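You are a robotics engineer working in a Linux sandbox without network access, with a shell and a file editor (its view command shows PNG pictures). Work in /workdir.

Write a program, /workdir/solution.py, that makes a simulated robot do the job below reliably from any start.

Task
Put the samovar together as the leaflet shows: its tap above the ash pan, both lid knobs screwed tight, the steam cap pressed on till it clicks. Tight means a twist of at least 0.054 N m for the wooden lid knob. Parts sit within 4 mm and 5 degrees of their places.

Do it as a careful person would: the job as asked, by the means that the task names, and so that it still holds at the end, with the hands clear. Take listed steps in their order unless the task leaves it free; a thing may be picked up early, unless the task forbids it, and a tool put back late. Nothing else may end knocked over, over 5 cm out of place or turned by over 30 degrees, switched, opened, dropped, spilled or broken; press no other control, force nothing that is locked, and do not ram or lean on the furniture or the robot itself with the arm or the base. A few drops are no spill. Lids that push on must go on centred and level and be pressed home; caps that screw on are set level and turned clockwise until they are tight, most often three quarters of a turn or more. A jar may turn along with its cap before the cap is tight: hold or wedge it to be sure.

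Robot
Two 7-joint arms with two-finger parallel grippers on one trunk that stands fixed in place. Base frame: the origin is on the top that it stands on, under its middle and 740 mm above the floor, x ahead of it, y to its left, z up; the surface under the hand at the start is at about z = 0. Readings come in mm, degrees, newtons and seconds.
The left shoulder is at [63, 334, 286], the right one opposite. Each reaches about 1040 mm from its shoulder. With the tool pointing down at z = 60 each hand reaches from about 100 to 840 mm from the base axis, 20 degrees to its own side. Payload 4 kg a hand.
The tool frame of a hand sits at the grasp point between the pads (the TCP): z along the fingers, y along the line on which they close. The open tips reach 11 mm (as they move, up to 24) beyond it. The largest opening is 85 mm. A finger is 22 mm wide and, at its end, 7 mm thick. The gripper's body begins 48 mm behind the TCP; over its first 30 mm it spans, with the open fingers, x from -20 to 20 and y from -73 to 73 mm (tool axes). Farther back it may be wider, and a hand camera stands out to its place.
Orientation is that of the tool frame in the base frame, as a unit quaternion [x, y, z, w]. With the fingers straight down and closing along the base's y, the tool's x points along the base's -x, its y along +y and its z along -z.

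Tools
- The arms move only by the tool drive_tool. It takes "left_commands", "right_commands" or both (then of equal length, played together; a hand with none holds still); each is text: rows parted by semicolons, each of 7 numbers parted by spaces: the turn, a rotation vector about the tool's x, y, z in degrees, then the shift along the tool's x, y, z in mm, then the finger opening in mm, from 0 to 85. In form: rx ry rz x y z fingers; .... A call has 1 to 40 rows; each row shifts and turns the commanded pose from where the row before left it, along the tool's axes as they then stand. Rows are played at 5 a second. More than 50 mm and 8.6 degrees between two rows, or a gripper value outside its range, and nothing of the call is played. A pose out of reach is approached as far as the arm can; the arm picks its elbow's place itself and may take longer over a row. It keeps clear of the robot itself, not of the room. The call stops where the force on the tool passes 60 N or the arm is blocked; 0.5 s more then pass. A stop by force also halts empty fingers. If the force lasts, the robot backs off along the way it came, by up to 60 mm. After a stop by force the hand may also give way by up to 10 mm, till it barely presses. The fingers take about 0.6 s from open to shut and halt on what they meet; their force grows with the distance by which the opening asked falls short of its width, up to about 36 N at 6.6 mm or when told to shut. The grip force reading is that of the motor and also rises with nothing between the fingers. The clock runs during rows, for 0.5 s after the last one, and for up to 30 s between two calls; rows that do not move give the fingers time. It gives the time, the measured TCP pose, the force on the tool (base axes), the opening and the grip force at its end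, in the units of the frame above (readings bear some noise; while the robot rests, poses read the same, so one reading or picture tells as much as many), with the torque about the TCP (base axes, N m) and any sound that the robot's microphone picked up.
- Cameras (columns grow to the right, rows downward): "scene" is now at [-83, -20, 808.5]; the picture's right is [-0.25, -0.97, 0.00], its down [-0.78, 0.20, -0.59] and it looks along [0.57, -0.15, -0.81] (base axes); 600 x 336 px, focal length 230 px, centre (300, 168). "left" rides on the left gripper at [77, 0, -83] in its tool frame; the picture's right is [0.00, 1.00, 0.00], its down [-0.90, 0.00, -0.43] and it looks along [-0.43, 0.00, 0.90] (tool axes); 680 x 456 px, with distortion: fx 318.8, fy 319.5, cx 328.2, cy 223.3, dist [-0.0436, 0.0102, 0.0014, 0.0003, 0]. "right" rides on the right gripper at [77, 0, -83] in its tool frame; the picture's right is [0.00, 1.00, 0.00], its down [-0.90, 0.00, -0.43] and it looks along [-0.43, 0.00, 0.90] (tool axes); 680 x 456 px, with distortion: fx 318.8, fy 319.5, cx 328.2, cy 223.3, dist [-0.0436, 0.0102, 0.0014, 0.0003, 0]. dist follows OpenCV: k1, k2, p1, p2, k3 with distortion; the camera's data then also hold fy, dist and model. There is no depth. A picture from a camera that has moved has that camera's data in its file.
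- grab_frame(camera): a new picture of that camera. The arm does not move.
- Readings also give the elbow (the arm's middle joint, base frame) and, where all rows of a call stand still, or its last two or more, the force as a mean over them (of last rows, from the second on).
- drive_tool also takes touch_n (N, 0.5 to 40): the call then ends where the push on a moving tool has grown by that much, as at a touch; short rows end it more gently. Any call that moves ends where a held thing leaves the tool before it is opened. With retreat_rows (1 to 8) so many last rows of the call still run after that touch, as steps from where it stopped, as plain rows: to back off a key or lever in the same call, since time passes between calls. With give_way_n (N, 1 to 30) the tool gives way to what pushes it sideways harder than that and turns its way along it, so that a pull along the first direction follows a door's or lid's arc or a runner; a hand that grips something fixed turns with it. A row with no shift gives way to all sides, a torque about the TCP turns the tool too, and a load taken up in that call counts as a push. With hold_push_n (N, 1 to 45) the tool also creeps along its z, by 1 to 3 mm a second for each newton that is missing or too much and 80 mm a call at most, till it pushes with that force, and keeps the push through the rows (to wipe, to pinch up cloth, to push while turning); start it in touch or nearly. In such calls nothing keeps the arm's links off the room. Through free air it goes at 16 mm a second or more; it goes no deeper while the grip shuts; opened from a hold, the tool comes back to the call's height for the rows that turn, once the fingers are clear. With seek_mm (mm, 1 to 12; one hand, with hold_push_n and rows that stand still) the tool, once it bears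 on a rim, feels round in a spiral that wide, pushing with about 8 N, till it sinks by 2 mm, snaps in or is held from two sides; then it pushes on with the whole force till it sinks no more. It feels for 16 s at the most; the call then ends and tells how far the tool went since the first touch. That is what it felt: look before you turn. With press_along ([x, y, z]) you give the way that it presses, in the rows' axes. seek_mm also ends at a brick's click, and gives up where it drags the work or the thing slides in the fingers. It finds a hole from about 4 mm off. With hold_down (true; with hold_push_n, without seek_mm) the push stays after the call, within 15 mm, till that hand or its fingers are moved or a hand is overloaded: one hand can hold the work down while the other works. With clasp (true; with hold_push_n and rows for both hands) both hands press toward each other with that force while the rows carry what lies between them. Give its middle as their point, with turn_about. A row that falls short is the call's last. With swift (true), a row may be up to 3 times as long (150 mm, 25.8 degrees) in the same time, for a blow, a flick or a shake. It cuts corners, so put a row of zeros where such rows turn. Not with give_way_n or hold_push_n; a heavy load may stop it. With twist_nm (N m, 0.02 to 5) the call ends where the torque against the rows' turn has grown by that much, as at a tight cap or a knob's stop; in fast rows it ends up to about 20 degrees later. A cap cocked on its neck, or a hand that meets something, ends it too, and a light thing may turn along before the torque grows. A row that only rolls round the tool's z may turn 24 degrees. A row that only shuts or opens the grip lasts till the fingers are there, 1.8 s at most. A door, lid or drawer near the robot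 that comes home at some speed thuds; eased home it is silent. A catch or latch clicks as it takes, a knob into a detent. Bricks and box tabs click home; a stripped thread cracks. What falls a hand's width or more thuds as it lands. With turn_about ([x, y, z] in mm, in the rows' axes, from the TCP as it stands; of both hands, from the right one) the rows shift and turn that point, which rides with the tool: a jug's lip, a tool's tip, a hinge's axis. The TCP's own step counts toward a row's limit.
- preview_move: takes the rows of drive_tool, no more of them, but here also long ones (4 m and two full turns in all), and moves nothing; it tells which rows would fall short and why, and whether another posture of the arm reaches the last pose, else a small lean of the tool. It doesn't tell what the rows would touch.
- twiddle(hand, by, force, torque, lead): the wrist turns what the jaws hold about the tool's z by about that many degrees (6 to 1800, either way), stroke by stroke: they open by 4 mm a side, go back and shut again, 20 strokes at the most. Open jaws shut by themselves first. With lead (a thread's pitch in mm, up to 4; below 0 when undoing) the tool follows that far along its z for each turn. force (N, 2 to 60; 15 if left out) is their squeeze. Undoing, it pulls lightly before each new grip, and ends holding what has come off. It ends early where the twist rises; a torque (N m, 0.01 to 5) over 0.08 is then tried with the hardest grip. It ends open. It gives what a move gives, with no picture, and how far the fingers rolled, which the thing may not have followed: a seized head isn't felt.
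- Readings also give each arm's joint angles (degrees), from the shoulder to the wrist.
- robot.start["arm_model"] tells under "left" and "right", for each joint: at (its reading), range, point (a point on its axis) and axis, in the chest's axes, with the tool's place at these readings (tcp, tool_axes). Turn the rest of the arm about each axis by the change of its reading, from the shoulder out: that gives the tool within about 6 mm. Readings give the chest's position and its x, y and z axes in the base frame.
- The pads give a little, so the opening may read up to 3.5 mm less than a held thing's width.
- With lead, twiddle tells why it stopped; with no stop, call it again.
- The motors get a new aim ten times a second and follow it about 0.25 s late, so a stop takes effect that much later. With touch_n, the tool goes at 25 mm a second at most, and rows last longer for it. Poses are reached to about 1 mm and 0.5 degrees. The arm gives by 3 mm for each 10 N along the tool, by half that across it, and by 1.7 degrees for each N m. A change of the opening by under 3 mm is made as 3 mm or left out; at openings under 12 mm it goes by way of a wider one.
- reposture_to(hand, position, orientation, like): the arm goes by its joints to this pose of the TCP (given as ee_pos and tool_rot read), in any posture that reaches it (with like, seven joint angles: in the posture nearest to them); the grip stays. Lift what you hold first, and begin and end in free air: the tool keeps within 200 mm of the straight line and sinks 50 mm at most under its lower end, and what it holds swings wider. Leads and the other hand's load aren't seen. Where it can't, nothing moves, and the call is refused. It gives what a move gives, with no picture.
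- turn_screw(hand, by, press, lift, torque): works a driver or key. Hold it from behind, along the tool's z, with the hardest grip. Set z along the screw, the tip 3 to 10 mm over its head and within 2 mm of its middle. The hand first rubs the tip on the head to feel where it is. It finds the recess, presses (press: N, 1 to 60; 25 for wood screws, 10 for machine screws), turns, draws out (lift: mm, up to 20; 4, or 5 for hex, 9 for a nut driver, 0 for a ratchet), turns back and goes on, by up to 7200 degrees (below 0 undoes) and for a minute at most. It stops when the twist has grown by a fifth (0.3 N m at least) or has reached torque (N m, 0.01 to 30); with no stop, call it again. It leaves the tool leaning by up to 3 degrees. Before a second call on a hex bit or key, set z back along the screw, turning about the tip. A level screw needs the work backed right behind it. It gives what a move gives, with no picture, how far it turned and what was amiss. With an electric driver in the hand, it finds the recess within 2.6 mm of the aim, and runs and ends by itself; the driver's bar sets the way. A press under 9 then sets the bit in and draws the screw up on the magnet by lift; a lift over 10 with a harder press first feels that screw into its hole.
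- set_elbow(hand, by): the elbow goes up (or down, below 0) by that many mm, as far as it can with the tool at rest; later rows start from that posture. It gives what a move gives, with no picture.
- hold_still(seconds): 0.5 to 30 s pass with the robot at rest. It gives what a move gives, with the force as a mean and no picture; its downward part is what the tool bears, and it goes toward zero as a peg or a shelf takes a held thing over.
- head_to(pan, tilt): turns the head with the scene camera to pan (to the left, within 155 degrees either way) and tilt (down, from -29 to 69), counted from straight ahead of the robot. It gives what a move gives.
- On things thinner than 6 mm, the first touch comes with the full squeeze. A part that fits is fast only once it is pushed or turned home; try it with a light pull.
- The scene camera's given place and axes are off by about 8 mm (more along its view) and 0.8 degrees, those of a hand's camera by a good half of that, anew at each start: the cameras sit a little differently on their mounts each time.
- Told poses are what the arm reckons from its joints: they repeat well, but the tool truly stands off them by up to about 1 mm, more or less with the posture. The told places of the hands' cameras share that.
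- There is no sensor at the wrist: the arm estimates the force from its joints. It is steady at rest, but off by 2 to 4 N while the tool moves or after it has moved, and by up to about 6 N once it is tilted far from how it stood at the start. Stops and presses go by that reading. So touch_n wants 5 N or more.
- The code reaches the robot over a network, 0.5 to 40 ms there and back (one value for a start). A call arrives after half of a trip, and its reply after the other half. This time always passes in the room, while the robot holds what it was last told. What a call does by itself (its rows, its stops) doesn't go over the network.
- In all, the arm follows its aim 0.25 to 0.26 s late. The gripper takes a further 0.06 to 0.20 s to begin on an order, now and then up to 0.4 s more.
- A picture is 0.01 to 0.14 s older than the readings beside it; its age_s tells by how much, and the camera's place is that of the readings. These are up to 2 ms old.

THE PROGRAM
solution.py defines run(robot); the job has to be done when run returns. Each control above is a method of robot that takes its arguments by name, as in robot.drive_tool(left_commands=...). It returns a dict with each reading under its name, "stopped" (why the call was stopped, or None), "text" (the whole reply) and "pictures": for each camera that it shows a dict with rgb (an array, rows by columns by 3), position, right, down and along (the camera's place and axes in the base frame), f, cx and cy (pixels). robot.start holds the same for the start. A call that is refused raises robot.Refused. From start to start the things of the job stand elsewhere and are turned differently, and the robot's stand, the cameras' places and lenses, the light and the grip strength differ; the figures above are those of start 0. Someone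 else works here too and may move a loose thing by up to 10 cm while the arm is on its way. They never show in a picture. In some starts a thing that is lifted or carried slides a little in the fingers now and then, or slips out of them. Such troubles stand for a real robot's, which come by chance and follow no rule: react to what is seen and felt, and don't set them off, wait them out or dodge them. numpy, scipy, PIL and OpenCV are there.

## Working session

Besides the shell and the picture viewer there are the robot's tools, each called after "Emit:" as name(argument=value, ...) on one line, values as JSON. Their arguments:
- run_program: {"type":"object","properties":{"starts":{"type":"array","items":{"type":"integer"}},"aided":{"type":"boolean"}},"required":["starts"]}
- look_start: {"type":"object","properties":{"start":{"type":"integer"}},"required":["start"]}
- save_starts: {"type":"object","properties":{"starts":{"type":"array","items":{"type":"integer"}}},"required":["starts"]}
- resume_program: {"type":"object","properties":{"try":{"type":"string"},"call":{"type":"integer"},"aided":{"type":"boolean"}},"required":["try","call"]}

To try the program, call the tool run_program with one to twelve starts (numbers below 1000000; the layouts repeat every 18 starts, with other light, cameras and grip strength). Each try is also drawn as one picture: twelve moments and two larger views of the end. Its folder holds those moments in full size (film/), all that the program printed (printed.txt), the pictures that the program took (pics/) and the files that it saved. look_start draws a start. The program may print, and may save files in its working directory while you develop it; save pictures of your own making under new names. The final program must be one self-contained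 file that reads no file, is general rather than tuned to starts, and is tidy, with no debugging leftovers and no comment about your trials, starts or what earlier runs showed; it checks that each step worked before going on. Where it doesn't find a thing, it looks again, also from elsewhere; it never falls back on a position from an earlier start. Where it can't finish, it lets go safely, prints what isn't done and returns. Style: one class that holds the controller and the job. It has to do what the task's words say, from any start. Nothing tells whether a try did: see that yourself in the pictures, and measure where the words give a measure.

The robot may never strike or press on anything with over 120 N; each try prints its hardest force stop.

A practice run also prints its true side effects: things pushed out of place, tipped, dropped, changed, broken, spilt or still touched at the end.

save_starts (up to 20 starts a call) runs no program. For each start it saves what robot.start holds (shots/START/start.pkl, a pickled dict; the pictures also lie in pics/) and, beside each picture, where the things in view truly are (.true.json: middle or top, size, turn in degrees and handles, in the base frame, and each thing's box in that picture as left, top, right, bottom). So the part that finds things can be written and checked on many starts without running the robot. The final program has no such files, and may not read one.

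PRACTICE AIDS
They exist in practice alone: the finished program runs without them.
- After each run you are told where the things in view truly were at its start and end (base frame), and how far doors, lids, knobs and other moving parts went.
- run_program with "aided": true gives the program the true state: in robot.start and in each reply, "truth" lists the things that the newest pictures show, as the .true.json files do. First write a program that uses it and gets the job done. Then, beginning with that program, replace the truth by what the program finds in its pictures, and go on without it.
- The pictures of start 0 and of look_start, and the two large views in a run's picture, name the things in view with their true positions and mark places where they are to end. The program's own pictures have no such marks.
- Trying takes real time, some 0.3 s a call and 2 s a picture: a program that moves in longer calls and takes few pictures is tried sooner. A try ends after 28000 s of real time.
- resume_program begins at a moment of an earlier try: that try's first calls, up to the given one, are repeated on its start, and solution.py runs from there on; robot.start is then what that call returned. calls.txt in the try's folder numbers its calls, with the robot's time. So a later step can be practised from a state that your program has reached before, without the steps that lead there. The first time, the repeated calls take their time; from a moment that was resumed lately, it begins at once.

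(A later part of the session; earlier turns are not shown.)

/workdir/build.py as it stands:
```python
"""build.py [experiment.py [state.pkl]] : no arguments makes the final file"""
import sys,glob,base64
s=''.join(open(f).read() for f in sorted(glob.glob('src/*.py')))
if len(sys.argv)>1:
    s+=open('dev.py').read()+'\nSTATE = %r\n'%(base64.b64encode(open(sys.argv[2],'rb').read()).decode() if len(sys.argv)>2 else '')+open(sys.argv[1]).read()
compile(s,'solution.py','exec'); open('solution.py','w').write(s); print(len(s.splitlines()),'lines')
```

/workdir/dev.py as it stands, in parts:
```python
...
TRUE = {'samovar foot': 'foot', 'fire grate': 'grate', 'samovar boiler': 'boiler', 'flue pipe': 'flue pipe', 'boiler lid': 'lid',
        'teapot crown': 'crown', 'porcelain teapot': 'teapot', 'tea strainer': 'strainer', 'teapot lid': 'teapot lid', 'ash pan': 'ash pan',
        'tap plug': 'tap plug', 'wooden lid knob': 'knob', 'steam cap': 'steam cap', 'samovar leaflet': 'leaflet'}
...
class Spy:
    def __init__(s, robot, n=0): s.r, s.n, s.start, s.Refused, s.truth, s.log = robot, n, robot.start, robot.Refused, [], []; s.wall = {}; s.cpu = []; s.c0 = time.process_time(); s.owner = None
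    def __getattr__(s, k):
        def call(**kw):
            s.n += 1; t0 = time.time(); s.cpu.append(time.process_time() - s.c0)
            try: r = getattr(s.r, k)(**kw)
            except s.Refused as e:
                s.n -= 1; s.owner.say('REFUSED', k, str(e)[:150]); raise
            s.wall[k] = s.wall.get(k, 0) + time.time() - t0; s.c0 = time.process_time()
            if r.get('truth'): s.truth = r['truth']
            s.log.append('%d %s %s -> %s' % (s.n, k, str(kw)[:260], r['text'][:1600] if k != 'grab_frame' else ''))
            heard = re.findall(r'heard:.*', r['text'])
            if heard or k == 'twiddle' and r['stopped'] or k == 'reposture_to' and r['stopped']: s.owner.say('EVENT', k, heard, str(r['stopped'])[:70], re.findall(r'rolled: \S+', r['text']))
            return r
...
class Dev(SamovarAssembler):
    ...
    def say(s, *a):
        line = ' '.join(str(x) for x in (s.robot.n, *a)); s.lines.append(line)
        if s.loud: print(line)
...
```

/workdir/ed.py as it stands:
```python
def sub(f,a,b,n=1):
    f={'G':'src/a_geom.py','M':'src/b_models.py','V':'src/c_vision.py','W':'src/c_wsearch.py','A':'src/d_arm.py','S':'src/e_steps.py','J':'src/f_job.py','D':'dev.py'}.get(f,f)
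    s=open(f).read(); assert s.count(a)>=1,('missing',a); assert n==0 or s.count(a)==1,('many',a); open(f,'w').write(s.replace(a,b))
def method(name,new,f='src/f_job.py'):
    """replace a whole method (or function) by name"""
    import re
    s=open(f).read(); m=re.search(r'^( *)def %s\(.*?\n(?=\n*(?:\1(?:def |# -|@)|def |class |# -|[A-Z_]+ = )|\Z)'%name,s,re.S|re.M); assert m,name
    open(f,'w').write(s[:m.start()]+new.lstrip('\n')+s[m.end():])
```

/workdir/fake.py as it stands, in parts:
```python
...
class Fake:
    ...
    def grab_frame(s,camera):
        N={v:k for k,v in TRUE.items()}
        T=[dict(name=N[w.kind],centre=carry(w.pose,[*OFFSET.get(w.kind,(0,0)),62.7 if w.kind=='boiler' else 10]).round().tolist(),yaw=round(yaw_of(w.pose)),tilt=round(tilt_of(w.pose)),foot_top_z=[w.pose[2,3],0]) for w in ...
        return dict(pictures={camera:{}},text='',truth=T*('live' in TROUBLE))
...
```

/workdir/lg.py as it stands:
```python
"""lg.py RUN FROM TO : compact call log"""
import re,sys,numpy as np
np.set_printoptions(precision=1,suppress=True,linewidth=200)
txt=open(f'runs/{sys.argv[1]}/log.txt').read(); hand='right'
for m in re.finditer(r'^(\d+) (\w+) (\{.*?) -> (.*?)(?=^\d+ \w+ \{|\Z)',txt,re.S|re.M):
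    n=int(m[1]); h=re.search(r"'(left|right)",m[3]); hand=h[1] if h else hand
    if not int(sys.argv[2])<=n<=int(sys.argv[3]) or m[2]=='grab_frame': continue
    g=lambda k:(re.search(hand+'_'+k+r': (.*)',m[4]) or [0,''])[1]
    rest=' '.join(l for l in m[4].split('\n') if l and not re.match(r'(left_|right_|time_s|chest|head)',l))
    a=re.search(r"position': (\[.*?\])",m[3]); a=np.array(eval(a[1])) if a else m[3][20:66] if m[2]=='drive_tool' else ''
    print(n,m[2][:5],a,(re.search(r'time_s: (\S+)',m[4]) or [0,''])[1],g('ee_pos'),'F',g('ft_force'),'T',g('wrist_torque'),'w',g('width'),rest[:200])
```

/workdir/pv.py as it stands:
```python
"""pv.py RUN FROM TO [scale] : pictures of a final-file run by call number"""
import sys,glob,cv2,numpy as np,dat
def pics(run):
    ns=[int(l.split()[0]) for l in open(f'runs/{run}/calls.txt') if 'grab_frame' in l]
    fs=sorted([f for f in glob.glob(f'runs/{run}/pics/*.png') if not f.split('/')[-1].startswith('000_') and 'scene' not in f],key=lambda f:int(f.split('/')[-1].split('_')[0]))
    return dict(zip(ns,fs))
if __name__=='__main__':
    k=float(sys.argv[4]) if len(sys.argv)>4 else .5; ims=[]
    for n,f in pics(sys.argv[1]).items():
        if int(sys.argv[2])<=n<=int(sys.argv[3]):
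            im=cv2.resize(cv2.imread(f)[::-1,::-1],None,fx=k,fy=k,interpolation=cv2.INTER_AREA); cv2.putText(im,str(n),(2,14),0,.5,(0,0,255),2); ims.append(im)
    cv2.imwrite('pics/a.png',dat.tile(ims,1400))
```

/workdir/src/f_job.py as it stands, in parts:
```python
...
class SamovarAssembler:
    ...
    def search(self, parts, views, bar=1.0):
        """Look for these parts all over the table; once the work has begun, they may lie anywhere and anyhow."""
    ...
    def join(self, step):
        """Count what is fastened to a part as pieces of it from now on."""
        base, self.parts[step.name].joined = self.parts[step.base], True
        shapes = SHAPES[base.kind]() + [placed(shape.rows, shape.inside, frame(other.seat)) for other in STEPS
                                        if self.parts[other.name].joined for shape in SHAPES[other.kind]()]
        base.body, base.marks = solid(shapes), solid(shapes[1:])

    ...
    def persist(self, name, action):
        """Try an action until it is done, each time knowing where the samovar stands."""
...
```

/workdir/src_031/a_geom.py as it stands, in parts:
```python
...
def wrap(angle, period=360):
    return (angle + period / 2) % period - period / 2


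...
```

Emit:
run_program(starts=[242,243,244,245,246,247,248,249,257], aided=true)

```text
start 242: the program ran to its end; ended at 265 s after 169 calls; force stops 0; side effects: none; picture: runs/039_start242/film.png
truly, at the start (base frame, mm): samovar foot middle [502.0, -192.0, 42.0], turned 99.0 degrees; fire grate middle [618.0, -449.0, 22.0], turned 95.0 degrees; samovar boiler middle [456.0, -438.0, 71.0], turned 95.0 degrees; flue pipe middle [408.0, -579.0, 83.0], turned 95.0 degrees; boiler lid middle [435.0, 15.0, 19.0], turned 90.0 degrees; teapot crown middle [565.0, -10.0, 29.0], turned 90.0 degrees; porcelain teapot middle [510.0, 170.0, 41.0], turned 180.0 degrees; tea strainer middle [635.0, 150.0, 29.0], turned 90.0 degrees; teapot lid middle [389.0, 170.0, 23.0], turned 90.0 degrees; ash pan middle [608.0, -345.0, 21.0], turned 95.0 degrees; tap plug middle [505.0, -574.0, 35.0], turned 95.0 degrees; wooden lid knob middle [640.0, -35.0, 21.0], turned 90.0 degrees; wooden lid knob middle [640.0, 20.0, 21.0], turned 90.0 degrees; steam cap middle [640.0, 75.0, 17.0], turned 90.0 degrees; boiler board middle [511.0, -458.0, 11.0], turned 95.0 degrees; samovar leaflet middle [227.0, 79.0, 133.0], turned 86.0 degrees
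truly, at the end (base frame, mm): samovar foot middle [501.0, -194.0, 42.0], turned 97.0 degrees; fire grate middle [501.0, -195.0, 76.0], turned 125.0 degrees; samovar boiler middle [528.0, -190.0, 135.0], turned 97.0 degrees; flue pipe middle [408.0, -579.0, 83.0], turned 95.0 degrees; boiler lid middle [435.0, 15.0, 19.0], turned 90.0 degrees; teapot crown middle [565.0, -10.0, 29.0], turned 90.0 degrees; porcelain teapot middle [510.0, 170.0, 41.0], turned 180.0 degrees; tea strainer middle [635.0, 150.0, 29.0], turned 90.0 degrees; teapot lid middle [389.0, 170.0, 23.0], turned 90.0 degrees; ash pan middle [520.0, -192.0, 33.0], turned 98.0 degrees; tap plug middle [505.0, -574.0, 35.0], turned 95.0 degrees; wooden lid knob middle [640.0, -35.0, 21.0], turned 90.0 degrees; wooden lid knob middle [640.0, 20.0, 21.0], turned 90.0 degrees; steam cap middle [640.0, 75.0, 17.0], turned 90.0 degrees; teal t-shirt middle [184.0, -661.0, 31.0], its own corners (two of the hem, then the upper outer ends) [[150.0, -633.0, 2.0], [208.0, -644.0, 1.0], [270.0, -629.0, 1.0], [136.0, -698.0, 1.0]], the middle of its top edge [241.0, -676.0, 22.0], 20% lying open; boiler board middle [511.0, -458.0, 11.0], turned 95.0 degrees
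44 GAP 14
127 GAUGE 0.70/134 gap 12.1 true y -31.4
143 GAUGE 0.69/135 gap 12.2 true y -31.4
157  pushed True
167 GAUGE 0.71/65 gap -0.3 true y -19.1

start 243: the program ran to its end; ended at 316 s after 195 calls; force stops 0; side effects: none; picture: runs/039_start243/film.png
truly, at the start (base frame, mm): samovar foot middle [464.0, -176.0, 42.0], turned 68.0 degrees; fire grate middle [612.0, -452.0, 22.0], turned 92.0 degrees; samovar boiler middle [451.0, -432.0, 71.0], turned 92.0 degrees; flue pipe middle [396.0, -571.0, 83.0], turned 92.0 degrees; boiler lid middle [440.0, 23.0, 19.0], turned 92.0 degrees; teapot crown middle [571.0, 3.0, 29.0], turned 92.0 degrees; porcelain teapot middle [510.0, 181.0, 41.0], turned -178.0 degrees; tea strainer middle [635.0, 165.0, 29.0], turned 92.0 degrees; teapot lid middle [389.0, 176.0, 23.0], turned 92.0 degrees; ash pan middle [608.0, -347.0, 21.0], turned 92.0 degrees; tap plug middle [493.0, -571.0, 35.0], turned 92.0 degrees; wooden lid knob middle [647.0, -19.0, 21.0], turned 92.0 degrees; wooden lid knob middle [645.0, 35.0, 21.0], turned 92.0 degrees; steam cap middle [643.0, 90.0, 17.0], turned 92.0 degrees; samovar leaflet middle [199.0, 64.0, 133.0], turned 93.0 degrees; boiler board middle [504.0, -455.0, 11.0], turned 92.0 degrees
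truly, at the end (base frame, mm): samovar foot middle [464.0, -176.0, 42.0], turned 68.0 degrees; samovar boiler middle [488.0, -186.0, 135.0], turned 69.0 degrees; flue pipe middle [396.0, -571.0, 83.0], turned 92.0 degrees; boiler lid middle [440.0, 23.0, 19.0], turned 92.0 degrees; teapot crown middle [571.0, 3.0, 29.0], turned 92.0 degrees; porcelain teapot middle [510.0, 181.0, 41.0], turned -178.0 degrees; tea strainer middle [635.0, 165.0, 29.0], turned 92.0 degrees; teapot lid middle [389.0, 176.0, 23.0], turned 92.0 degrees; ash pan middle [482.0, -183.0, 33.0], turned 68.0 degrees; tap plug middle [493.0, -571.0, 35.0], turned 92.0 degrees; wooden lid knob middle [647.0, -19.0, 21.0], turned 92.0 degrees; wooden lid knob middle [645.0, 35.0, 21.0], turned 92.0 degrees; steam cap middle [643.0, 90.0, 17.0], turned 92.0 degrees; teal t-shirt middle [184.0, -661.0, 31.0], its own corners (two of the hem, then the upper outer ends) [[150.0, -633.0, 2.0], [208.0, -644.0, 1.0], [270.0, -629.0, 1.0], [136.0, -698.0, 1.0]], the middle of its top edge [241.0, -676.0, 22.0], 20% lying open; boiler board middle [504.0, -455.0, 11.0], turned 92.0 degrees
Setback with the ash pan: it slipped out of the fingers.
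43 GAP 7
57 SETBACK ash pan it slipped out of the fingers
152 GAUGE 0.57/118 gap 5.3 true y -24.7
168 GAUGE 0.58/121 gap 5.3 true y -24.7
182  pushed True
193 GAUGE 0.55/65 gap -0.2 true y -19.3

start 244: the program ran to its end; ended at 253 s after 162 calls; force stops 0; side effects: none; picture: runs/039_start244/film.png
truly, at the start (base frame, mm): samovar foot middle [484.0, -212.0, 42.0], turned 90.0 degrees; fire grate middle [623.0, -450.0, 22.0], turned 90.0 degrees; samovar boiler middle [462.0, -425.0, 71.0], turned 90.0 degrees; flue pipe middle [403.0, -562.0, 83.0], turned 90.0 degrees; boiler lid middle [435.0, 15.0, 19.0], turned 90.0 degrees; teapot crown middle [565.0, -10.0, 29.0], turned 90.0 degrees; porcelain teapot middle [510.0, 170.0, 41.0], turned 180.0 degrees; tea strainer middle [635.0, 150.0, 29.0], turned 90.0 degrees; teapot lid middle [389.0, 170.0, 23.0], turned 90.0 degrees; ash pan middle [622.0, -345.0, 21.0], turned 90.0 degrees; tap plug middle [500.0, -565.0, 35.0], turned 90.0 degrees; wooden lid knob middle [640.0, 20.0, 21.0], turned 90.0 degrees; steam cap middle [640.0, 75.0, 17.0], turned 90.0 degrees; boiler board middle [515.0, -450.0, 11.0], turned 90.0 degrees
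truly, at the end (base frame, mm): samovar foot middle [494.0, -222.0, 42.0], turned 82.0 degrees; samovar boiler middle [520.0, -226.0, 135.0], turned 84.0 degrees; flue pipe middle [403.0, -562.0, 83.0], turned 90.0 degrees; boiler lid middle [435.0, 15.0, 19.0], turned 90.0 degrees; teapot crown middle [565.0, -10.0, 29.0], turned 90.0 degrees; porcelain teapot middle [510.0, 170.0, 41.0], turned 180.0 degrees; tea strainer middle [635.0, 150.0, 29.0], turned 90.0 degrees; teapot lid middle [389.0, 170.0, 23.0], turned 90.0 degrees; ash pan middle [512.0, -225.0, 33.0], turned 82.0 degrees; wooden lid knob middle [640.0, -35.0, 21.0], turned 90.0 degrees; wooden lid knob middle [640.0, 20.0, 21.0], turned 90.0 degrees; steam cap middle [640.0, 75.0, 17.0], turned 90.0 degrees; teal t-shirt middle [184.0, -661.0, 31.0], its own corners (two of the hem, then the upper outer ends) [[150.0, -633.0, 2.0], [208.0, -644.0, 1.0], [270.0, -629.0, 1.0], [136.0, -698.0, 1.0]], the middle of its top edge [241.0, -676.0, 22.0], 20% lying open; boiler board middle [515.0, -450.0, 11.0], turned 90.0 degrees
42 GAP 18
123 GAUGE 0.74/173 gap 16.0 true y -35.4
139 GAUGE 0.66/184 gap 16.4 true y -35.4
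150  pushed True
160 GAUGE 0.76/62 gap -0.2 true y -18.2

start 245: the program ran to its end; ended at 399 s after 241 calls; force stops 0; side effects: none; picture: runs/039_start245/film.png
truly, at the start (base frame, mm): samovar foot middle [516.0, -187.0, 42.0], turned 87.0 degrees; fire grate middle [613.0, -456.0, 22.0], turned 89.0 degrees; samovar boiler middle [453.0, -430.0, 71.0], turned 89.0 degrees; flue pipe middle [392.0, -566.0, 83.0], turned 89.0 degrees; boiler lid middle [435.0, 15.0, 19.0], turned 90.0 degrees; teapot crown middle [565.0, -10.0, 29.0], turned 90.0 degrees; porcelain teapot middle [510.0, 170.0, 41.0], turned 180.0 degrees; tea strainer middle [635.0, 150.0, 29.0], turned 90.0 degrees; teapot lid middle [389.0, 170.0, 23.0], turned 90.0 degrees; ash pan middle [613.0, -351.0, 21.0], turned 89.0 degrees; tap plug middle [489.0, -570.0, 35.0], turned 89.0 degrees; wooden lid knob middle [640.0, -35.0, 21.0], turned 90.0 degrees; wooden lid knob middle [640.0, 20.0, 21.0], turned 90.0 degrees; steam cap middle [640.0, 75.0, 17.0], turned 90.0 degrees; boiler board middle [505.0, -455.0, 11.0], turned 89.0 degrees; samovar leaflet middle [227.0, 57.0, 133.0], turned 89.0 degrees
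truly, at the end (base frame, mm): samovar foot middle [549.0, -197.0, 42.0], turned 52.0 degrees; fire grate middle [549.0, -196.0, 76.0], turned 109.0 degrees; samovar boiler middle [384.0, -256.0, 60.0], turned -29.0 degrees; flue pipe middle [392.0, -566.0, 83.0], turned 89.0 degrees; boiler lid middle [435.0, 15.0, 19.0], turned 90.0 degrees; teapot crown middle [565.0, -10.0, 29.0], turned 90.0 degrees; porcelain teapot middle [510.0, 170.0, 41.0], turned 180.0 degrees; tea strainer middle [635.0, 150.0, 29.0], turned 90.0 degrees; teapot lid middle [389.0, 170.0, 23.0], turned 90.0 degrees; ash pan middle [565.0, -208.0, 33.0], turned 52.0 degrees; tap plug middle [489.0, -570.0, 35.0], turned 89.0 degrees; wooden lid knob middle [640.0, -35.0, 21.0], turned 90.0 degrees; wooden lid knob middle [640.0, 20.0, 21.0], turned 90.0 degrees; steam cap middle [640.0, 75.0, 17.0], turned 90.0 degrees; teal t-shirt middle [184.0, -661.0, 31.0], its own corners (two of the hem, then the upper outer ends) [[150.0, -633.0, 2.0], [208.0, -644.0, 1.0], [270.0, -629.0, 1.0], [136.0, -698.0, 1.0]], the middle of its top edge [241.0, -676.0, 22.0], 20% lying open; boiler board middle [505.0, -455.0, 11.0], turned 89.0 degrees
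44 GAP 10
126 GAUGE 0.69/118 gap 10.1 true y -29.1
142 GAUGE 0.70/95 gap 10.0 true y -29.1
153  pushed True
163 GAUGE 0.71/42 gap -0.6 true y -19.0
180 GAUGE 0.68/85 gap 6.2 true y -25.9
191  pushed True
201 GAUGE 0.71/49 gap -0.3 true y -19.2
218 GAUGE 0.78/106 gap 13.2 true y -32.2
229  pushed True
239 GAUGE 0.72/52 gap -0.1 true y -19.4

start 246: the program ran to its end; ended at 261 s after 168 calls; force stops 0; side effects: none; picture: runs/039_start246/film.png
truly, at the start (base frame, mm): samovar foot middle [493.0, -167.0, 42.0], turned 80.0 degrees; fire grate middle [615.0, -440.0, 22.0], turned 93.0 degrees; samovar boiler middle [453.0, -425.0, 71.0], turned 93.0 degrees; flue pipe middle [402.0, -565.0, 83.0], turned 93.0 degrees; boiler lid middle [435.0, 15.0, 19.0], turned 90.0 degrees; teapot crown middle [565.0, -10.0, 29.0], turned 90.0 degrees; porcelain teapot middle [510.0, 170.0, 41.0], turned 180.0 degrees; tea strainer middle [635.0, 150.0, 29.0], turned 90.0 degrees; teapot lid middle [389.0, 170.0, 23.0], turned 90.0 degrees; ash pan middle [608.0, -336.0, 21.0], turned 93.0 degrees; tap plug middle [499.0, -562.0, 35.0], turned 93.0 degrees; wooden lid knob middle [640.0, -35.0, 21.0], turned 90.0 degrees; wooden lid knob middle [640.0, 20.0, 21.0], turned 90.0 degrees; steam cap middle [640.0, 75.0, 17.0], turned 90.0 degrees; boiler board middle [507.0, -447.0, 11.0], turned 93.0 degrees; teapot board middle [515.0, 90.0, 4.0], turned 90.0 degrees
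truly, at the end (base frame, mm): samovar foot middle [495.0, -177.0, 42.0], turned 84.0 degrees; fire grate middle [495.0, -177.0, 76.0], turned 129.0 degrees; samovar boiler middle [393.0, -73.0, 64.0], turned 174.0 degrees; flue pipe middle [402.0, -565.0, 83.0], turned 93.0 degrees; boiler lid middle [435.0, 15.0, 19.0], turned 90.0 degrees; teapot crown middle [565.0, -10.0, 29.0], turned 90.0 degrees; porcelain teapot middle [510.0, 170.0, 41.0], turned 180.0 degrees; tea strainer middle [635.0, 150.0, 29.0], turned 90.0 degrees; teapot lid middle [389.0, 170.0, 23.0], turned 90.0 degrees; ash pan middle [514.0, -178.0, 33.0], turned 84.0 degrees; tap plug middle [499.0, -562.0, 35.0], turned 93.0 degrees; wooden lid knob middle [640.0, -35.0, 21.0], turned 90.0 degrees; wooden lid knob middle [640.0, 20.0, 21.0], turned 90.0 degrees; steam cap middle [640.0, 75.0, 17.0], turned 90.0 degrees; teal t-shirt middle [184.0, -661.0, 31.0], its own corners (two of the hem, then the upper outer ends) [[150.0, -633.0, 2.0], [208.0, -644.0, 1.0], [270.0, -629.0, 1.0], [136.0, -698.0, 1.0]], the middle of its top edge [241.0, -676.0, 22.0], 20% lying open; boiler board middle [507.0, -447.0, 11.0], turned 93.0 degrees
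44 GAP 10
126 GAUGE 0.65/124 gap 8.5 true y -28.4
142 GAUGE 0.65/126 gap 8.5 true y -28.4
156  pushed True
166 GAUGE 0.69/63 gap -0.3 true y -19.0

start 247: the program ran to its end; ended at 314 s after 190 calls; force stops 0; side effects: none; picture: runs/039_start247/film.png
truly, at the start (base frame, mm): samovar foot middle [474.0, -192.0, 42.0], turned 101.0 degrees; fire grate middle [628.0, -447.0, 22.0], turned 91.0 degrees; samovar boiler middle [466.0, -425.0, 71.0], turned 91.0 degrees; flue pipe middle [410.0, -564.0, 83.0], turned 91.0 degrees; boiler lid middle [448.0, 21.0, 19.0], turned 93.0 degrees; teapot crown middle [579.0, 2.0, 29.0], turned 93.0 degrees; porcelain teapot middle [517.0, 179.0, 41.0], turned -177.0 degrees; tea strainer middle [642.0, 165.0, 29.0], turned 93.0 degrees; teapot lid middle [396.0, 174.0, 23.0], turned 93.0 degrees; ash pan middle [624.0, -342.0, 21.0], turned 91.0 degrees; tap plug middle [507.0, -565.0, 35.0], turned 91.0 degrees; wooden lid knob middle [655.0, -20.0, 21.0], turned 93.0 degrees; wooden lid knob middle [653.0, 35.0, 21.0], turned 93.0 degrees; steam cap middle [651.0, 90.0, 17.0], turned 93.0 degrees; boiler board middle [520.0, -449.0, 11.0], turned 91.0 degrees; teapot board middle [525.0, 100.0, 4.0], turned 93.0 degrees
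truly, at the end (base frame, mm): samovar foot middle [465.0, -199.0, 42.0], turned 110.0 degrees; fire grate middle [465.0, -198.0, 76.0], turned 152.0 degrees; samovar boiler middle [193.0, -451.0, 58.0], turned -34.0 degrees; flue pipe middle [410.0, -564.0, 83.0], turned 91.0 degrees; boiler lid middle [448.0, 21.0, 19.0], turned 93.0 degrees; teapot crown middle [579.0, 2.0, 29.0], turned 93.0 degrees; porcelain teapot middle [517.0, 179.0, 41.0], turned -177.0 degrees; tea strainer middle [642.0, 165.0, 29.0], turned 93.0 degrees; teapot lid middle [396.0, 174.0, 23.0], turned 93.0 degrees; ash pan middle [484.0, -192.0, 33.0], turned 110.0 degrees; tap plug middle [507.0, -565.0, 35.0], turned 91.0 degrees; wooden lid knob middle [655.0, -20.0, 21.0], turned 93.0 degrees; wooden lid knob middle [653.0, 35.0, 21.0], turned 93.0 degrees; steam cap middle [651.0, 90.0, 17.0], turned 93.0 degrees; teal t-shirt middle [184.0, -661.0, 31.0], its own corners (two of the hem, then the upper outer ends) [[150.0, -633.0, 2.0], [208.0, -644.0, 1.0], [270.0, -629.0, 1.0], [136.0, -698.0, 1.0]], the middle of its top edge [241.0, -676.0, 22.0], 20% lying open; boiler board middle [520.0, -450.0, 11.0], turned 91.0 degrees
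Setback with the ash pan: it is not where it was.
45 GAP 27
52 SETBACK ash pan it is not where it was
151 GAUGE 0.77/184 gap 24.7 true y -44.9
167 GAUGE 0.75/182 gap 25.5 true y -44.9
178  pushed True
188 GAUGE 0.73/79 gap 1.0 true y -20.2

start 248: the program ran to its end; ended at 506 s after 226 calls; force stops 0; side effects: none; picture: runs/039_start248/film.png
truly, at the start (base frame, mm): samovar foot middle [496.0, -201.0, 42.0], turned 83.0 degrees; fire grate middle [619.0, -459.0, 22.0], turned 89.0 degrees; samovar boiler middle [459.0, -430.0, 71.0], turned 89.0 degrees; flue pipe middle [397.0, -566.0, 83.0], turned 89.0 degrees; boiler lid middle [435.0, 15.0, 19.0], turned 90.0 degrees; teapot crown middle [565.0, -10.0, 29.0], turned 90.0 degrees; porcelain teapot middle [510.0, 170.0, 41.0], turned 180.0 degrees; tea strainer middle [635.0, 150.0, 29.0], turned 90.0 degrees; teapot lid middle [389.0, 170.0, 23.0], turned 90.0 degrees; ash pan middle [621.0, -354.0, 21.0], turned 89.0 degrees; tap plug middle [494.0, -571.0, 35.0], turned 89.0 degrees; wooden lid knob middle [640.0, -35.0, 21.0], turned 90.0 degrees; wooden lid knob middle [640.0, 20.0, 21.0], turned 90.0 degrees; steam cap middle [640.0, 75.0, 17.0], turned 90.0 degrees; teapot board middle [515.0, 90.0, 4.0], turned 90.0 degrees; boiler board middle [511.0, -457.0, 11.0], turned 89.0 degrees
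truly, at the end (base frame, mm): samovar foot middle [494.0, -203.0, 42.0], turned 83.0 degrees; fire grate middle [494.0, -202.0, 76.0], turned 126.0 degrees; samovar boiler middle [321.0, -157.0, 64.0], turned -137.0 degrees; flue pipe middle [397.0, -566.0, 83.0], turned 89.0 degrees; boiler lid middle [435.0, 15.0, 19.0], turned 90.0 degrees; teapot crown middle [565.0, -10.0, 29.0], turned 90.0 degrees; porcelain teapot middle [510.0, 170.0, 41.0], turned 180.0 degrees; tea strainer middle [635.0, 150.0, 29.0], turned 90.0 degrees; teapot lid middle [389.0, 170.0, 23.0], turned 90.0 degrees; tap plug middle [494.0, -571.0, 35.0], turned 89.0 degrees; wooden lid knob middle [640.0, -35.0, 21.0], turned 90.0 degrees; wooden lid knob middle [640.0, 20.0, 21.0], turned 90.0 degrees; steam cap middle [640.0, 75.0, 17.0], turned 90.0 degrees; teal t-shirt middle [184.0, -661.0, 31.0], its own corners (two of the hem, then the upper outer ends) [[150.0, -633.0, 2.0], [208.0, -644.0, 1.0], [270.0, -629.0, 1.0], [136.0, -698.0, 1.0]], the middle of its top edge [241.0, -676.0, 22.0], 20% lying open; boiler board middle [511.0, -457.0, 11.0], turned 89.0 degrees
100 GAP 10
184 GAUGE 0.67/118 gap 8.3 true y -27.2
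200 GAUGE 0.67/122 gap 8.4 true y -27.2
214  pushed True
224 GAUGE 0.74/60 gap -0.3 true y -19.0

start 249: the program ran to its end; ended at 440 s after 280 calls; force stops 0; side effects: none; picture: runs/039_start249/film.png
truly, at the start (base frame, mm): samovar foot middle [505.0, -216.0, 42.0], turned 91.0 degrees; fire grate middle [610.0, -456.0, 22.0], turned 91.0 degrees; samovar boiler middle [449.0, -434.0, 71.0], turned 91.0 degrees; flue pipe middle [392.0, -572.0, 83.0], turned 91.0 degrees; boiler lid middle [448.0, 12.0, 19.0], turned 90.0 degrees; teapot crown middle [578.0, -13.0, 29.0], turned 90.0 degrees; porcelain teapot middle [523.0, 167.0, 41.0], turned -180.0 degrees; tea strainer middle [648.0, 147.0, 29.0], turned 90.0 degrees; teapot lid middle [402.0, 167.0, 23.0], turned 90.0 degrees; ash pan middle [608.0, -351.0, 21.0], turned 91.0 degrees; tap plug middle [489.0, -573.0, 35.0], turned 91.0 degrees; wooden lid knob middle [653.0, -38.0, 21.0], turned 90.0 degrees; wooden lid knob middle [653.0, 17.0, 21.0], turned 90.0 degrees; steam cap middle [653.0, 72.0, 17.0], turned 90.0 degrees; boiler board middle [502.0, -458.0, 11.0], turned 91.0 degrees; teapot board middle [528.0, 87.0, 4.0], turned 90.0 degrees
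truly, at the end (base frame, mm): samovar foot middle [504.0, -223.0, 42.0], turned 98.0 degrees; fire grate middle [504.0, -222.0, 76.0], turned 140.0 degrees; samovar boiler middle [538.0, -236.0, 138.0], turned 80.0 degrees; flue pipe middle [392.0, -572.0, 83.0], turned 91.0 degrees; boiler lid middle [448.0, 12.0, 19.0], turned 90.0 degrees; teapot crown middle [578.0, -13.0, 29.0], turned 90.0 degrees; porcelain teapot middle [523.0, 167.0, 41.0], turned -180.0 degrees; tea strainer middle [648.0, 147.0, 29.0], turned 90.0 degrees; teapot lid middle [402.0, 167.0, 23.0], turned 90.0 degrees; ash pan middle [523.0, -221.0, 33.0], turned 98.0 degrees; tap plug middle [489.0, -573.0, 35.0], turned 91.0 degrees; wooden lid knob middle [653.0, -38.0, 21.0], turned 90.0 degrees; wooden lid knob middle [653.0, 17.0, 21.0], turned 90.0 degrees; steam cap middle [653.0, 72.0, 17.0], turned 90.0 degrees; teal t-shirt middle [184.0, -661.0, 31.0], its own corners (two of the hem, then the upper outer ends) [[150.0, -633.0, 2.0], [208.0, -644.0, 1.0], [270.0, -629.0, 1.0], [136.0, -698.0, 1.0]], the middle of its top edge [241.0, -676.0, 22.0], 20% lying open; boiler board middle [502.0, -458.0, 11.0], turned 91.0 degrees
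44 GAP 10
126 GAUGE 0.62/124 gap 9.3 true y -29.0
142 GAUGE 0.63/120 gap 9.3 true y -29.0
156  pushed True
166 GAUGE 0.24/179 gap 9.3 true y -19.1
180  pushed True
190 GAUGE 0.36/185 gap 17.9 true y -19.1
204  pushed True
214 GAUGE 0.28/170 gap 17.9 true y -19.1
228  pushed True
238 GAUGE 0.32/180 gap 18.7 true y -19.1
252  pushed True
262 GAUGE 0.33/175 gap 18.7 true y -19.1
277  pushed True

start 257: the program ran to its end; ended at 266 s after 156 calls; force stops 0; side effects: none; picture: runs/039_start257/film.png
truly, at the start (base frame, mm): samovar foot middle [378.0, 84.0, 42.0], turned 56.0 degrees; fire grate middle [268.0, -197.0, 22.0], turned 46.0 degrees; samovar boiler middle [171.0, -66.0, 71.0], turned 46.0 degrees; flue pipe middle [33.0, -122.0, 83.0], turned 46.0 degrees; boiler lid middle [469.0, 257.0, 19.0], turned 52.0 degrees; teapot crown middle [556.0, 157.0, 29.0], turned 52.0 degrees; porcelain teapot middle [624.0, 332.0, 41.0], turned 142.0 degrees; tea strainer middle [710.0, 239.0, 29.0], turned 52.0 degrees; teapot lid middle [529.0, 407.0, 23.0], turned 52.0 degrees; ash pan middle [341.0, -121.0, 21.0], turned 46.0 degrees; tap plug middle [100.0, -192.0, 35.0], turned 46.0 degrees; wooden lid knob middle [599.0, 91.0, 21.0], turned 52.0 degrees; wooden lid knob middle [634.0, 134.0, 21.0], turned 52.0 degrees; steam cap middle [668.0, 177.0, 17.0], turned 52.0 degrees; samovar leaflet middle [374.0, 519.0, 133.0], turned 43.0 degrees; teapot board middle [579.0, 267.0, 4.0], turned 52.0 degrees
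truly, at the end (base frame, mm): samovar foot middle [378.0, 84.0, 42.0], turned 56.0 degrees; fire grate middle [377.0, 84.0, 76.0], turned 92.0 degrees; samovar boiler middle [402.0, 70.0, 135.0], turned 58.0 degrees; flue pipe middle [33.0, -122.0, 83.0], turned 46.0 degrees; boiler lid middle [469.0, 257.0, 19.0], turned 52.0 degrees; teapot crown middle [556.0, 157.0, 29.0], turned 52.0 degrees; porcelain teapot middle [624.0, 332.0, 41.0], turned 142.0 degrees; tea strainer middle [710.0, 239.0, 29.0], turned 52.0 degrees; teapot lid middle [529.0, 407.0, 23.0], turned 52.0 degrees; ash pan middle [393.0, 74.0, 33.0], turned 56.0 degrees; tap plug middle [100.0, -192.0, 35.0], turned 46.0 degrees; wooden lid knob middle [634.0, 134.0, 21.0], turned 52.0 degrees; samovar leaflet middle [374.0, 519.0, 133.0], turned 43.0 degrees
54 GAP 0
138 GAUGE 0.60/62 gap -0.4 true y -18.0
154 GAUGE 0.63/64 gap -0.3 true y -18.0
```

```bash
cd /workdir && python lg.py 039_start246 142 168 | cut -c1-230; grep -A12 "PUSH" runs/039_start246/lines.txt | cut -c1-160; python pv.py 039_start246 136 170 0.5
```

```text
143 drive 0.000 0.000 0.000 0.000 0.000 0.000 0.000'} 219.5 [538.5, -122.2, 292.5] F [-0.8, -1.0, 3.2] T [0.25, -0.17, -0.02] w 0.0 right joints allow a turn about the tool's z of: [210.0, -170.0]
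144 repos [ 580.6 -247.9  320.2] 223.7 [580.6, -248.0, 320.0] F [2.6, 0.4, 0.6] T [-0.14, 0.23, 0.11] w 0.0 
145 repos [ 580.6 -247.9  260.2] 224.8 [580.1, -247.9, 260.0] F [1.9, 0.1, -1.2] T [0.11, 0.17, 0.14] w 0.0 
146 repos [ 580.6 -247.9  200.2] 225.8 [580.6, -247.6, 199.9] F [2.4, 0.9, 0.6] T [-0.05, 0.2, 0.25] w 0.0 
147 repos [ 580.6 -247.9  140.2] 226.8 [580.4, -248.0, 139.5] F [5.1, -0.5, 1.2] T [-0.04, 0.55, 0.43] w 0.0 
148 repos [ 580.6 -247.9   80.2] 227.8 [580.4, -248.4, 79.8] F [1.8, 0.0, 2.6] T [-0.21, 0.24, 0.13] w 0.0 
149 drive 0.000 0.000 0.000 0.000 0.000 0.000 0.000'} 228.5 [580.4, -248.0, 80.1] F [1.1, -0.3, 2.4] T [-0.19, 0.1, 0.05] w 0.0 right joints allow a turn about the tool's z of: [230.0, -210.0]
150 drive -0.000 0.000 -0.000 -0.000 0.000 5.000 0.000;- 231.6 [584.3, -199.1, 44.7] F [1.2, -1.5, 2.1] T [0.03, 0.03, 0.05] w 0.0 right joints allow a turn about the tool's z of: [230.0, -210.0]
151 drive -0.000 0.000 -0.000 -1.799 -0.000 0.157 0.000; 234.3 [570.5, -196.4, 45.5] F [10.4, 0.6, 0.5] T [-0.19, 0.25, 0.35] w 0.0 right joints allow a turn about the tool's z of: [230.0, -220.0]
152 drive -0.000 0.000 -0.000 2.991 0.005 -0.238 0.000;0 235.2 [570.7, -196.4, 45.4] F [5.5, -0.8, 2.7] T [-0.09, 0.2, 0.23] w 0.0 right joints allow a turn about the tool's z of: [230.0, -220.0]
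153 drive -0.040 -0.153 0.037 3.700 0.200 -0.340 0.000;- 236.6 [580.4, -198.8, 43.9] F [1.7, -0.6, 0.1] T [0.03, 0.18, 0.12] w 0.0 right joints allow a turn about the tool's z of: [230.0, -210.0]
154 drive 0.072 0.058 -0.062 0.944 -0.224 -7.749 0.000;0 238.1 [582.9, -224.3, 63.3] F [1.7, 1.9, 1.8] T [-0.37, 0.28, 0.07] w 0.0 right joints allow a turn about the tool's z of: [230.0, -210.0]
155 drive -0.000 -0.000 0.000 -0.000 -0.000 -7.500 0.000 239.6 [580.8, -248.1, 80.0] F [2.3, 1.9, 0.0] T [-0.17, 0.34, 0.03] w 0.0 right joints allow a turn about the tool's z of: [230.0, -210.0]
156 drive -0.000 -0.000 0.000 -0.494 -7.801 -5.646 0.000 240.7 [580.5, -247.8, 99.4] F [2.4, -1.2, -0.3] T [0.21, 0.1, 0.11] w 0.0 right joints allow a turn about the tool's z of: [230.0, -210.0]
157 repos [ 580.3 -249.   219.3] 242.3 [580.4, -248.9, 220.1] F [4.6, 1.0, 0.3] T [-0.17, 0.32, 0.35] w 0.0 
158 drive 0.000 0.000 8.328 0.000 0.000 0.000 0.000;0.00 244.6 [580.4, -248.9, 219.1] F [3.5, -0.4, 1.3] T [-0.06, 0.32, 0.2] w 0.0 right joints allow a turn about the tool's z of: [150.0, -290.0]
159 repos [ 519.8 -225.   352.8] 247.4 [520.0, -225.1, 352.9] F [1.3, -0.3, 1.5] T [0.0, 0.18, -0.08] w 0.0 
160 repos [ 519.8 -225.   292.8] 248.6 [520.1, -225.3, 292.6] F [0.7, 1.5, 1.3] T [-0.32, 0.18, 0.06] w 0.0 
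161 drive 0.000 0.000 0.000 0.000 0.000 0.000 0.000'} 249.3 [520.0, -225.3, 293.0] F [0.6, 1.5, 1.4] T [-0.33, 0.17, 0.06] w 0.0 right joints allow a turn about the tool's z of: [120.0, -300.0]
163 drive 0.000 0.000 -7.262 0.000 0.000 0.000 0.000;0.0 251.5 [519.6, -225.5, 292.7] F [1.0, 1.4, 2.6] T [-0.11, 0.14, 0.06] w 0.0 right joints allow a turn about the tool's z of: [170.0, -250.0]
164 repos [ 538.9 -122.3  292.8] 254.0 [538.7, -121.9, 292.6] F [-2.3, -1.2, -0.6] T [0.18, -0.31, -0.15] w 0.0 
165 drive 0.000 0.000 0.000 0.000 0.000 0.000 0.000'} 254.7 [538.8, -122.5, 293.1] F [-1.5, -1.8, 0.5] T [0.25, -0.15, -0.1] w 0.0 right joints allow a turn about the tool's z of: [210.0, -170.0]
167 repos [ 300. -540.  380.] 260.1 [299.7, -539.5, 380.3] F [-0.3, -1.4, 0.1] T [0.25, -0.01, -0.11] w 0.0 
168 drive 0.000 0.000 0.000 0.000 0.000 0.000 0.000'} 260.8 [300.2, -539.4, 380.2] F [-0.3, -1.4, 0.1] T [0.26, 0.0, -0.13] w 0.0 right joints allow a turn about the tool's z of: [210.0, -130.0]
142 PUSH t218
156  pushed True
166 review boiler 0.11/995 [-6.6 30.3 -0.2] y-0.7 t0.2 cerr [121.5 -68.3  70.6] t65/0
166 review foot 0.70/319 [ 1.6 -9.7  0. ] y4.8 t0.0 err [0.  0.3 0. ] 0.2 t0
166 review boiler 0.10/988 [2.9 3.2 0. ] y31.7 t0.0 cerr [129.7 -87.5  70.8] t65/0
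166 GAUGE 0.69/63 gap -0.3 true y -19.0
166 REVIEW t255 boiler 1.6/90
168 end t261 wall {'drive_tool': 157, 'reposture_to': 65, 'grab_frame': 36} cpu 36 MB 688
```

View /workdir/runs/039_start246/film.png

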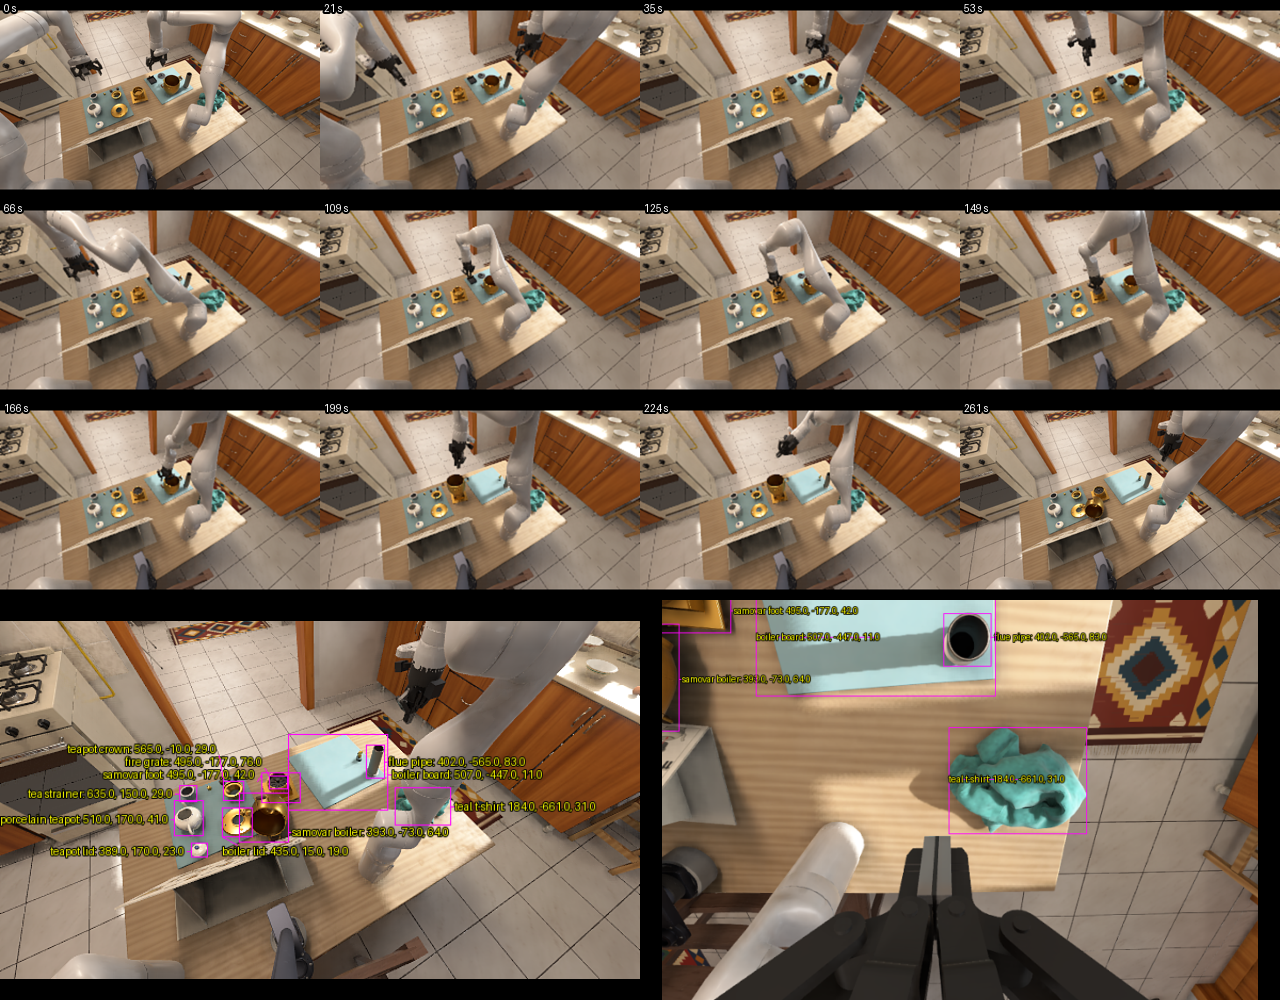

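```bash
cd /workdir && cat > e3.py <<'E'
from ed import *
sub('D', "            if r.get('truth'): s.truth = r['truth']\n", """            for t in r.get('truth') or []:
                if t['name'] in ('samovar foot', 'samovar boiler', 'boiler lid'):
                    now = np.array([*t['centre'], t['yaw'], t['tilt']]); was = s.was.get(t['name'], now); s.was[t['name']] = now
                    if np.abs(wrap(now - was)).max() > 2.5 and s.owner.parts[TRUE[t['name']]].seated: s.owner.say('MOVED', k, t['name'], wrap(now - was))
            if r.get('truth'): s.truth = r['truth']
""")
sub('D', "s.wall = {}; s.cpu", "s.wall = {}; s.was = {}; s.cpu")
E
PYTHONPATH=. python e3.py; ls runs/039_start246/*.pkl; cat > xd.py <<'E'
def experiment(d):
    d.persist('alignment', d.square_up)
    print('\n'.join(l for l in d.lines if re.search('MOVED|GAP|GAUGE|ush|SETB', l)))
E
python build.py xd.py $(ls runs/039_start246/state*.pkl | tail -1)
```

```text
runs/039_start246/shots.pkl
runs/039_start246/state044.pkl
runs/039_start246/state073.pkl
runs/039_start246/state096.pkl
runs/039_start246/state134.pkl
2273 lines
```

Emit:
resume_program(try="039_start246", call=134, aided=true)

```text
start 246: the program ran to its end; ended at 256 s after 33 calls; force stops 0; side effects: none; picture: runs/040_start246/film.png
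truly, at the start (base frame, mm): samovar foot middle [493.0, -167.0, 42.0], turned 80.0 degrees; fire grate middle [615.0, -440.0, 22.0], turned 93.0 degrees; samovar boiler middle [453.0, -425.0, 71.0], turned 93.0 degrees; flue pipe middle [402.0, -565.0, 83.0], turned 93.0 degrees; boiler lid middle [435.0, 15.0, 19.0], turned 90.0 degrees; teapot crown middle [565.0, -10.0, 29.0], turned 90.0 degrees; porcelain teapot middle [510.0, 170.0, 41.0], turned 180.0 degrees; tea strainer middle [635.0, 150.0, 29.0], turned 90.0 degrees; teapot lid middle [389.0, 170.0, 23.0], turned 90.0 degrees; ash pan middle [608.0, -336.0, 21.0], turned 93.0 degrees; tap plug middle [499.0, -562.0, 35.0], turned 93.0 degrees; wooden lid knob middle [640.0, -35.0, 21.0], turned 90.0 degrees; wooden lid knob middle [640.0, 20.0, 21.0], turned 90.0 degrees; steam cap middle [640.0, 75.0, 17.0], turned 90.0 degrees; boiler board middle [507.0, -447.0, 11.0], turned 93.0 degrees; teapot board middle [515.0, 90.0, 4.0], turned 90.0 degrees
truly, at the end (base frame, mm): samovar foot middle [493.0, -166.0, 42.0], turned 78.0 degrees; fire grate middle [494.0, -166.0, 76.0], turned 111.0 degrees; samovar boiler middle [519.0, -173.0, 135.0], turned 75.0 degrees; flue pipe middle [402.0, -565.0, 83.0], turned 93.0 degrees; boiler lid middle [435.0, 15.0, 19.0], turned 90.0 degrees; teapot crown middle [565.0, -10.0, 29.0], turned 90.0 degrees; porcelain teapot middle [510.0, 170.0, 41.0], turned 180.0 degrees; tea strainer middle [635.0, 150.0, 29.0], turned 90.0 degrees; teapot lid middle [389.0, 170.0, 23.0], turned 90.0 degrees; ash pan middle [512.0, -170.0, 33.0], turned 78.0 degrees; tap plug middle [499.0, -562.0, 35.0], turned 93.0 degrees; wooden lid knob middle [640.0, -35.0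, 21.0], turned 90.0 degrees; wooden lid knob middle [640.0, 20.0, 21.0], turned 90.0 degrees; steam cap middle [640.0, 75.0, 17.0], turned 90.0 degrees; teapot board middle [515.0, 90.0, 4.0], turned 90.0 degrees; samovar leaflet middle [219.0, 69.0, 133.0], turned 85.0 degrees
142 GAUGE 0.64/122 gap 8.5 true y -28.4
151 MOVED drive_tool samovar boiler [-2. -2.  0. -6.  0.]
156  pushed True
167 GAUGE 0.61/62 gap -0.5 true y -19.4
```

```bash
cd /workdir && cat > stub.py <<'E'
def run(robot):
    r = robot.grab_frame(camera='scene')
    print([(t['name'][-6:], t['centre'], t['yaw'], t['tilt']) for t in r['truth'] if t['name'] in ('samovar foot', 'samovar boiler')])
E
cp stub.py solution.py; for s in 242 243 244 245 247 248 249; do n=$(grep -m1 PUSH runs/039_start$s/lines.txt | cut -d' ' -f1); python lg.py 039_start$s $n $((n+16)) | grep -E "^[0-9]+ drive -?0.000 -?0.000 -?0.000 -[12]\.[0-9]+ " | cut -c1-3,55-135 | head -1; grep -A4 "pushed" runs/039_start$s/lines.txt | grep "review" | head -2 | cut -c1-120; done
```

```text
152;- 239.6 [581.3, -194.7, 44.7] F [-0.7, -0.8, 0.3] T [-0.18, 0.03, -0.4] w 0.0 ri
167 review boiler 0.56/1003 [-1.7 -2.5  0.1] y-2.6 t0.1 err [ 0.1 -0.9  0.4] 0.8 t0
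167 review foot 0.68/286 [ 1.3  0.  -0.1] y-1.7 t0.0 err [ 0.7 -0.6 -0.1] 0.3 t0
177;0 289.7 [532.2, -219.3, 45.2] F [2.5, -1.5, 0.7] T [-0.02, -0.09, -0.19] w 0.0 r
193 review boiler 0.52/1020 [ 0.2  0.4 -0.4] y-0.0 t0.2 err [ 1.3  0.1 -0.1] 0.4 t0
193 review foot 0.73/267 [-0.2 -0.5 -0.1] y-0.0 t0.0 err [ 0.9 -0.2 -0.1] 0.1 t0
1450; 228.3 [569.2, -249.5, 45.4] F [6.1, -1.1, -3.0] T [0.25, -0.16, -0.08] w 0.0 r
160 review boiler 0.62/1012 [-0.  -0.2  0.2] y0.3 t0.2 err [-0.3 -0.3  0.5] 0.0 t0
160 review foot 0.73/286 [ 0.1  0.  -0. ] y-0.0 t0.0 err [-0.8 -0.9 -0. ] -0.6 t0
148-0 232.7 [606.0, -238.4, 43.8] F [4.2, 2.2, -1.4] T [-0.13, 0.19, 0.01] w 0.0 rig
163 review boiler 0.66/1100 [ 0.3  0.2 -0.4] y-0.2 t0.2 err [ 0.6 -0.3 -0.1] 0.2 t0
163 review foot 0.79/236 [ 0.1 -0.3  0.1] y-0.1 t0.0 err [ 0.6 -0.6  0.1] -0.5 t0
1730. 287.8 [553.6, -192.8, 44.5] F [-1.6, -0.8, 3.1] T [-0.32, -0.37, -0.24] w 0.0 
188 review boiler 0.10/1089 [ 30.2 -13.5   0.1] y-15.3 t0.2 cerr [339.1 244.3  77. ] t66/0
188 review foot 0.78/204 [-9.3 -7.  -0.1] y10.2 t0.0 err [-0.3  0.  -0.1] 0.1 t0
209;0 479.1 [570.7, -226.5, 45.5] F [1.1, -0.7, 1.0] T [-0.35, 0.28, -0.14] w 0.0 ri
224 review boiler 0.14/1016 [  3.5 -13.   -0.1] y32.2 t0.5 cerr [203.1 -45.2  71. ] t65/1
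224 review foot 0.76/266 [-1.2 -1.8 -0. ] y-0.2 t0.0 err [ 0.5 -0.2 -0. ] -0.7 t0
1510. 237.8 [583.9, -230.8, 45.5] F [5.3, 1.7, -0.3] T [0.27, 0.18, 0.0] w 0.0 right
166 review boiler 0.10/1070 [ 17.8 -27.4   0. ] y4.7 t0.5 cerr [13.9 -1.7 -3.3] t42/1
166 review foot 0.46/258 [-0.8 -6.5 -0. ] y7.4 t0.0 err [ 0.7  0.2 -0. ] -0.0 t0
```

Emit:
resume_program(try="039_start246", call=152, aided=true)

```text
start 246: the program ran to its end; ended at 235 s after 1 calls; force stops 0; side effects: hw sam drawer is still touched; picture: runs/041_start246/film.png
truly, at the start (base frame, mm): samovar foot middle [493.0, -167.0, 42.0], turned 80.0 degrees; fire grate middle [615.0, -440.0, 22.0], turned 93.0 degrees; samovar boiler middle [453.0, -425.0, 71.0], turned 93.0 degrees; flue pipe middle [402.0, -565.0, 83.0], turned 93.0 degrees; boiler lid middle [435.0, 15.0, 19.0], turned 90.0 degrees; teapot crown middle [565.0, -10.0, 29.0], turned 90.0 degrees; porcelain teapot middle [510.0, 170.0, 41.0], turned 180.0 degrees; tea strainer middle [635.0, 150.0, 29.0], turned 90.0 degrees; teapot lid middle [389.0, 170.0, 23.0], turned 90.0 degrees; ash pan middle [608.0, -336.0, 21.0], turned 93.0 degrees; tap plug middle [499.0, -562.0, 35.0], turned 93.0 degrees; wooden lid knob middle [640.0, -35.0, 21.0], turned 90.0 degrees; wooden lid knob middle [640.0, 20.0, 21.0], turned 90.0 degrees; steam cap middle [640.0, 75.0, 17.0], turned 90.0 degrees; boiler board middle [507.0, -447.0, 11.0], turned 93.0 degrees; teapot board middle [515.0, 90.0, 4.0], turned 90.0 degrees
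truly, at the end (base frame, mm): samovar foot middle [495.0, -177.0, 42.0], turned 84.0 degrees; fire grate middle [495.0, -177.0, 76.0], turned 129.0 degrees; samovar boiler middle [393.0, -73.0, 64.0], turned 174.0 degrees; flue pipe middle [402.0, -565.0, 83.0], turned 93.0 degrees; boiler lid middle [435.0, 15.0, 19.0], turned 90.0 degrees; teapot crown middle [565.0, -10.0, 29.0], turned 90.0 degrees; porcelain teapot middle [510.0, 170.0, 41.0], turned 180.0 degrees; tea strainer middle [635.0, 150.0, 29.0], turned 90.0 degrees; teapot lid middle [389.0, 170.0, 23.0], turned 90.0 degrees; ash pan middle [514.0, -178.0, 33.0], turned 84.0 degrees; wooden lid knob middle [640.0, -35.0, 21.0], turned 90.0 degrees; wooden lid knob middle [640.0, 20.0, 21.0], turned 90.0 degrees; boiler board middle [507.0, -447.0, 11.0], turned 93.0 degrees; teapot board middle [515.0, 90.0, 4.0], turned 90.0 degrees; samovar leaflet middle [218.0, 69.0, 133.0], turned 84.0 degrees
[('r foot', [495.0, -177.0, 42.0], 84.0, 0), ('boiler', [393.0, -73.0, 64.0], 174.0, 65)]
```

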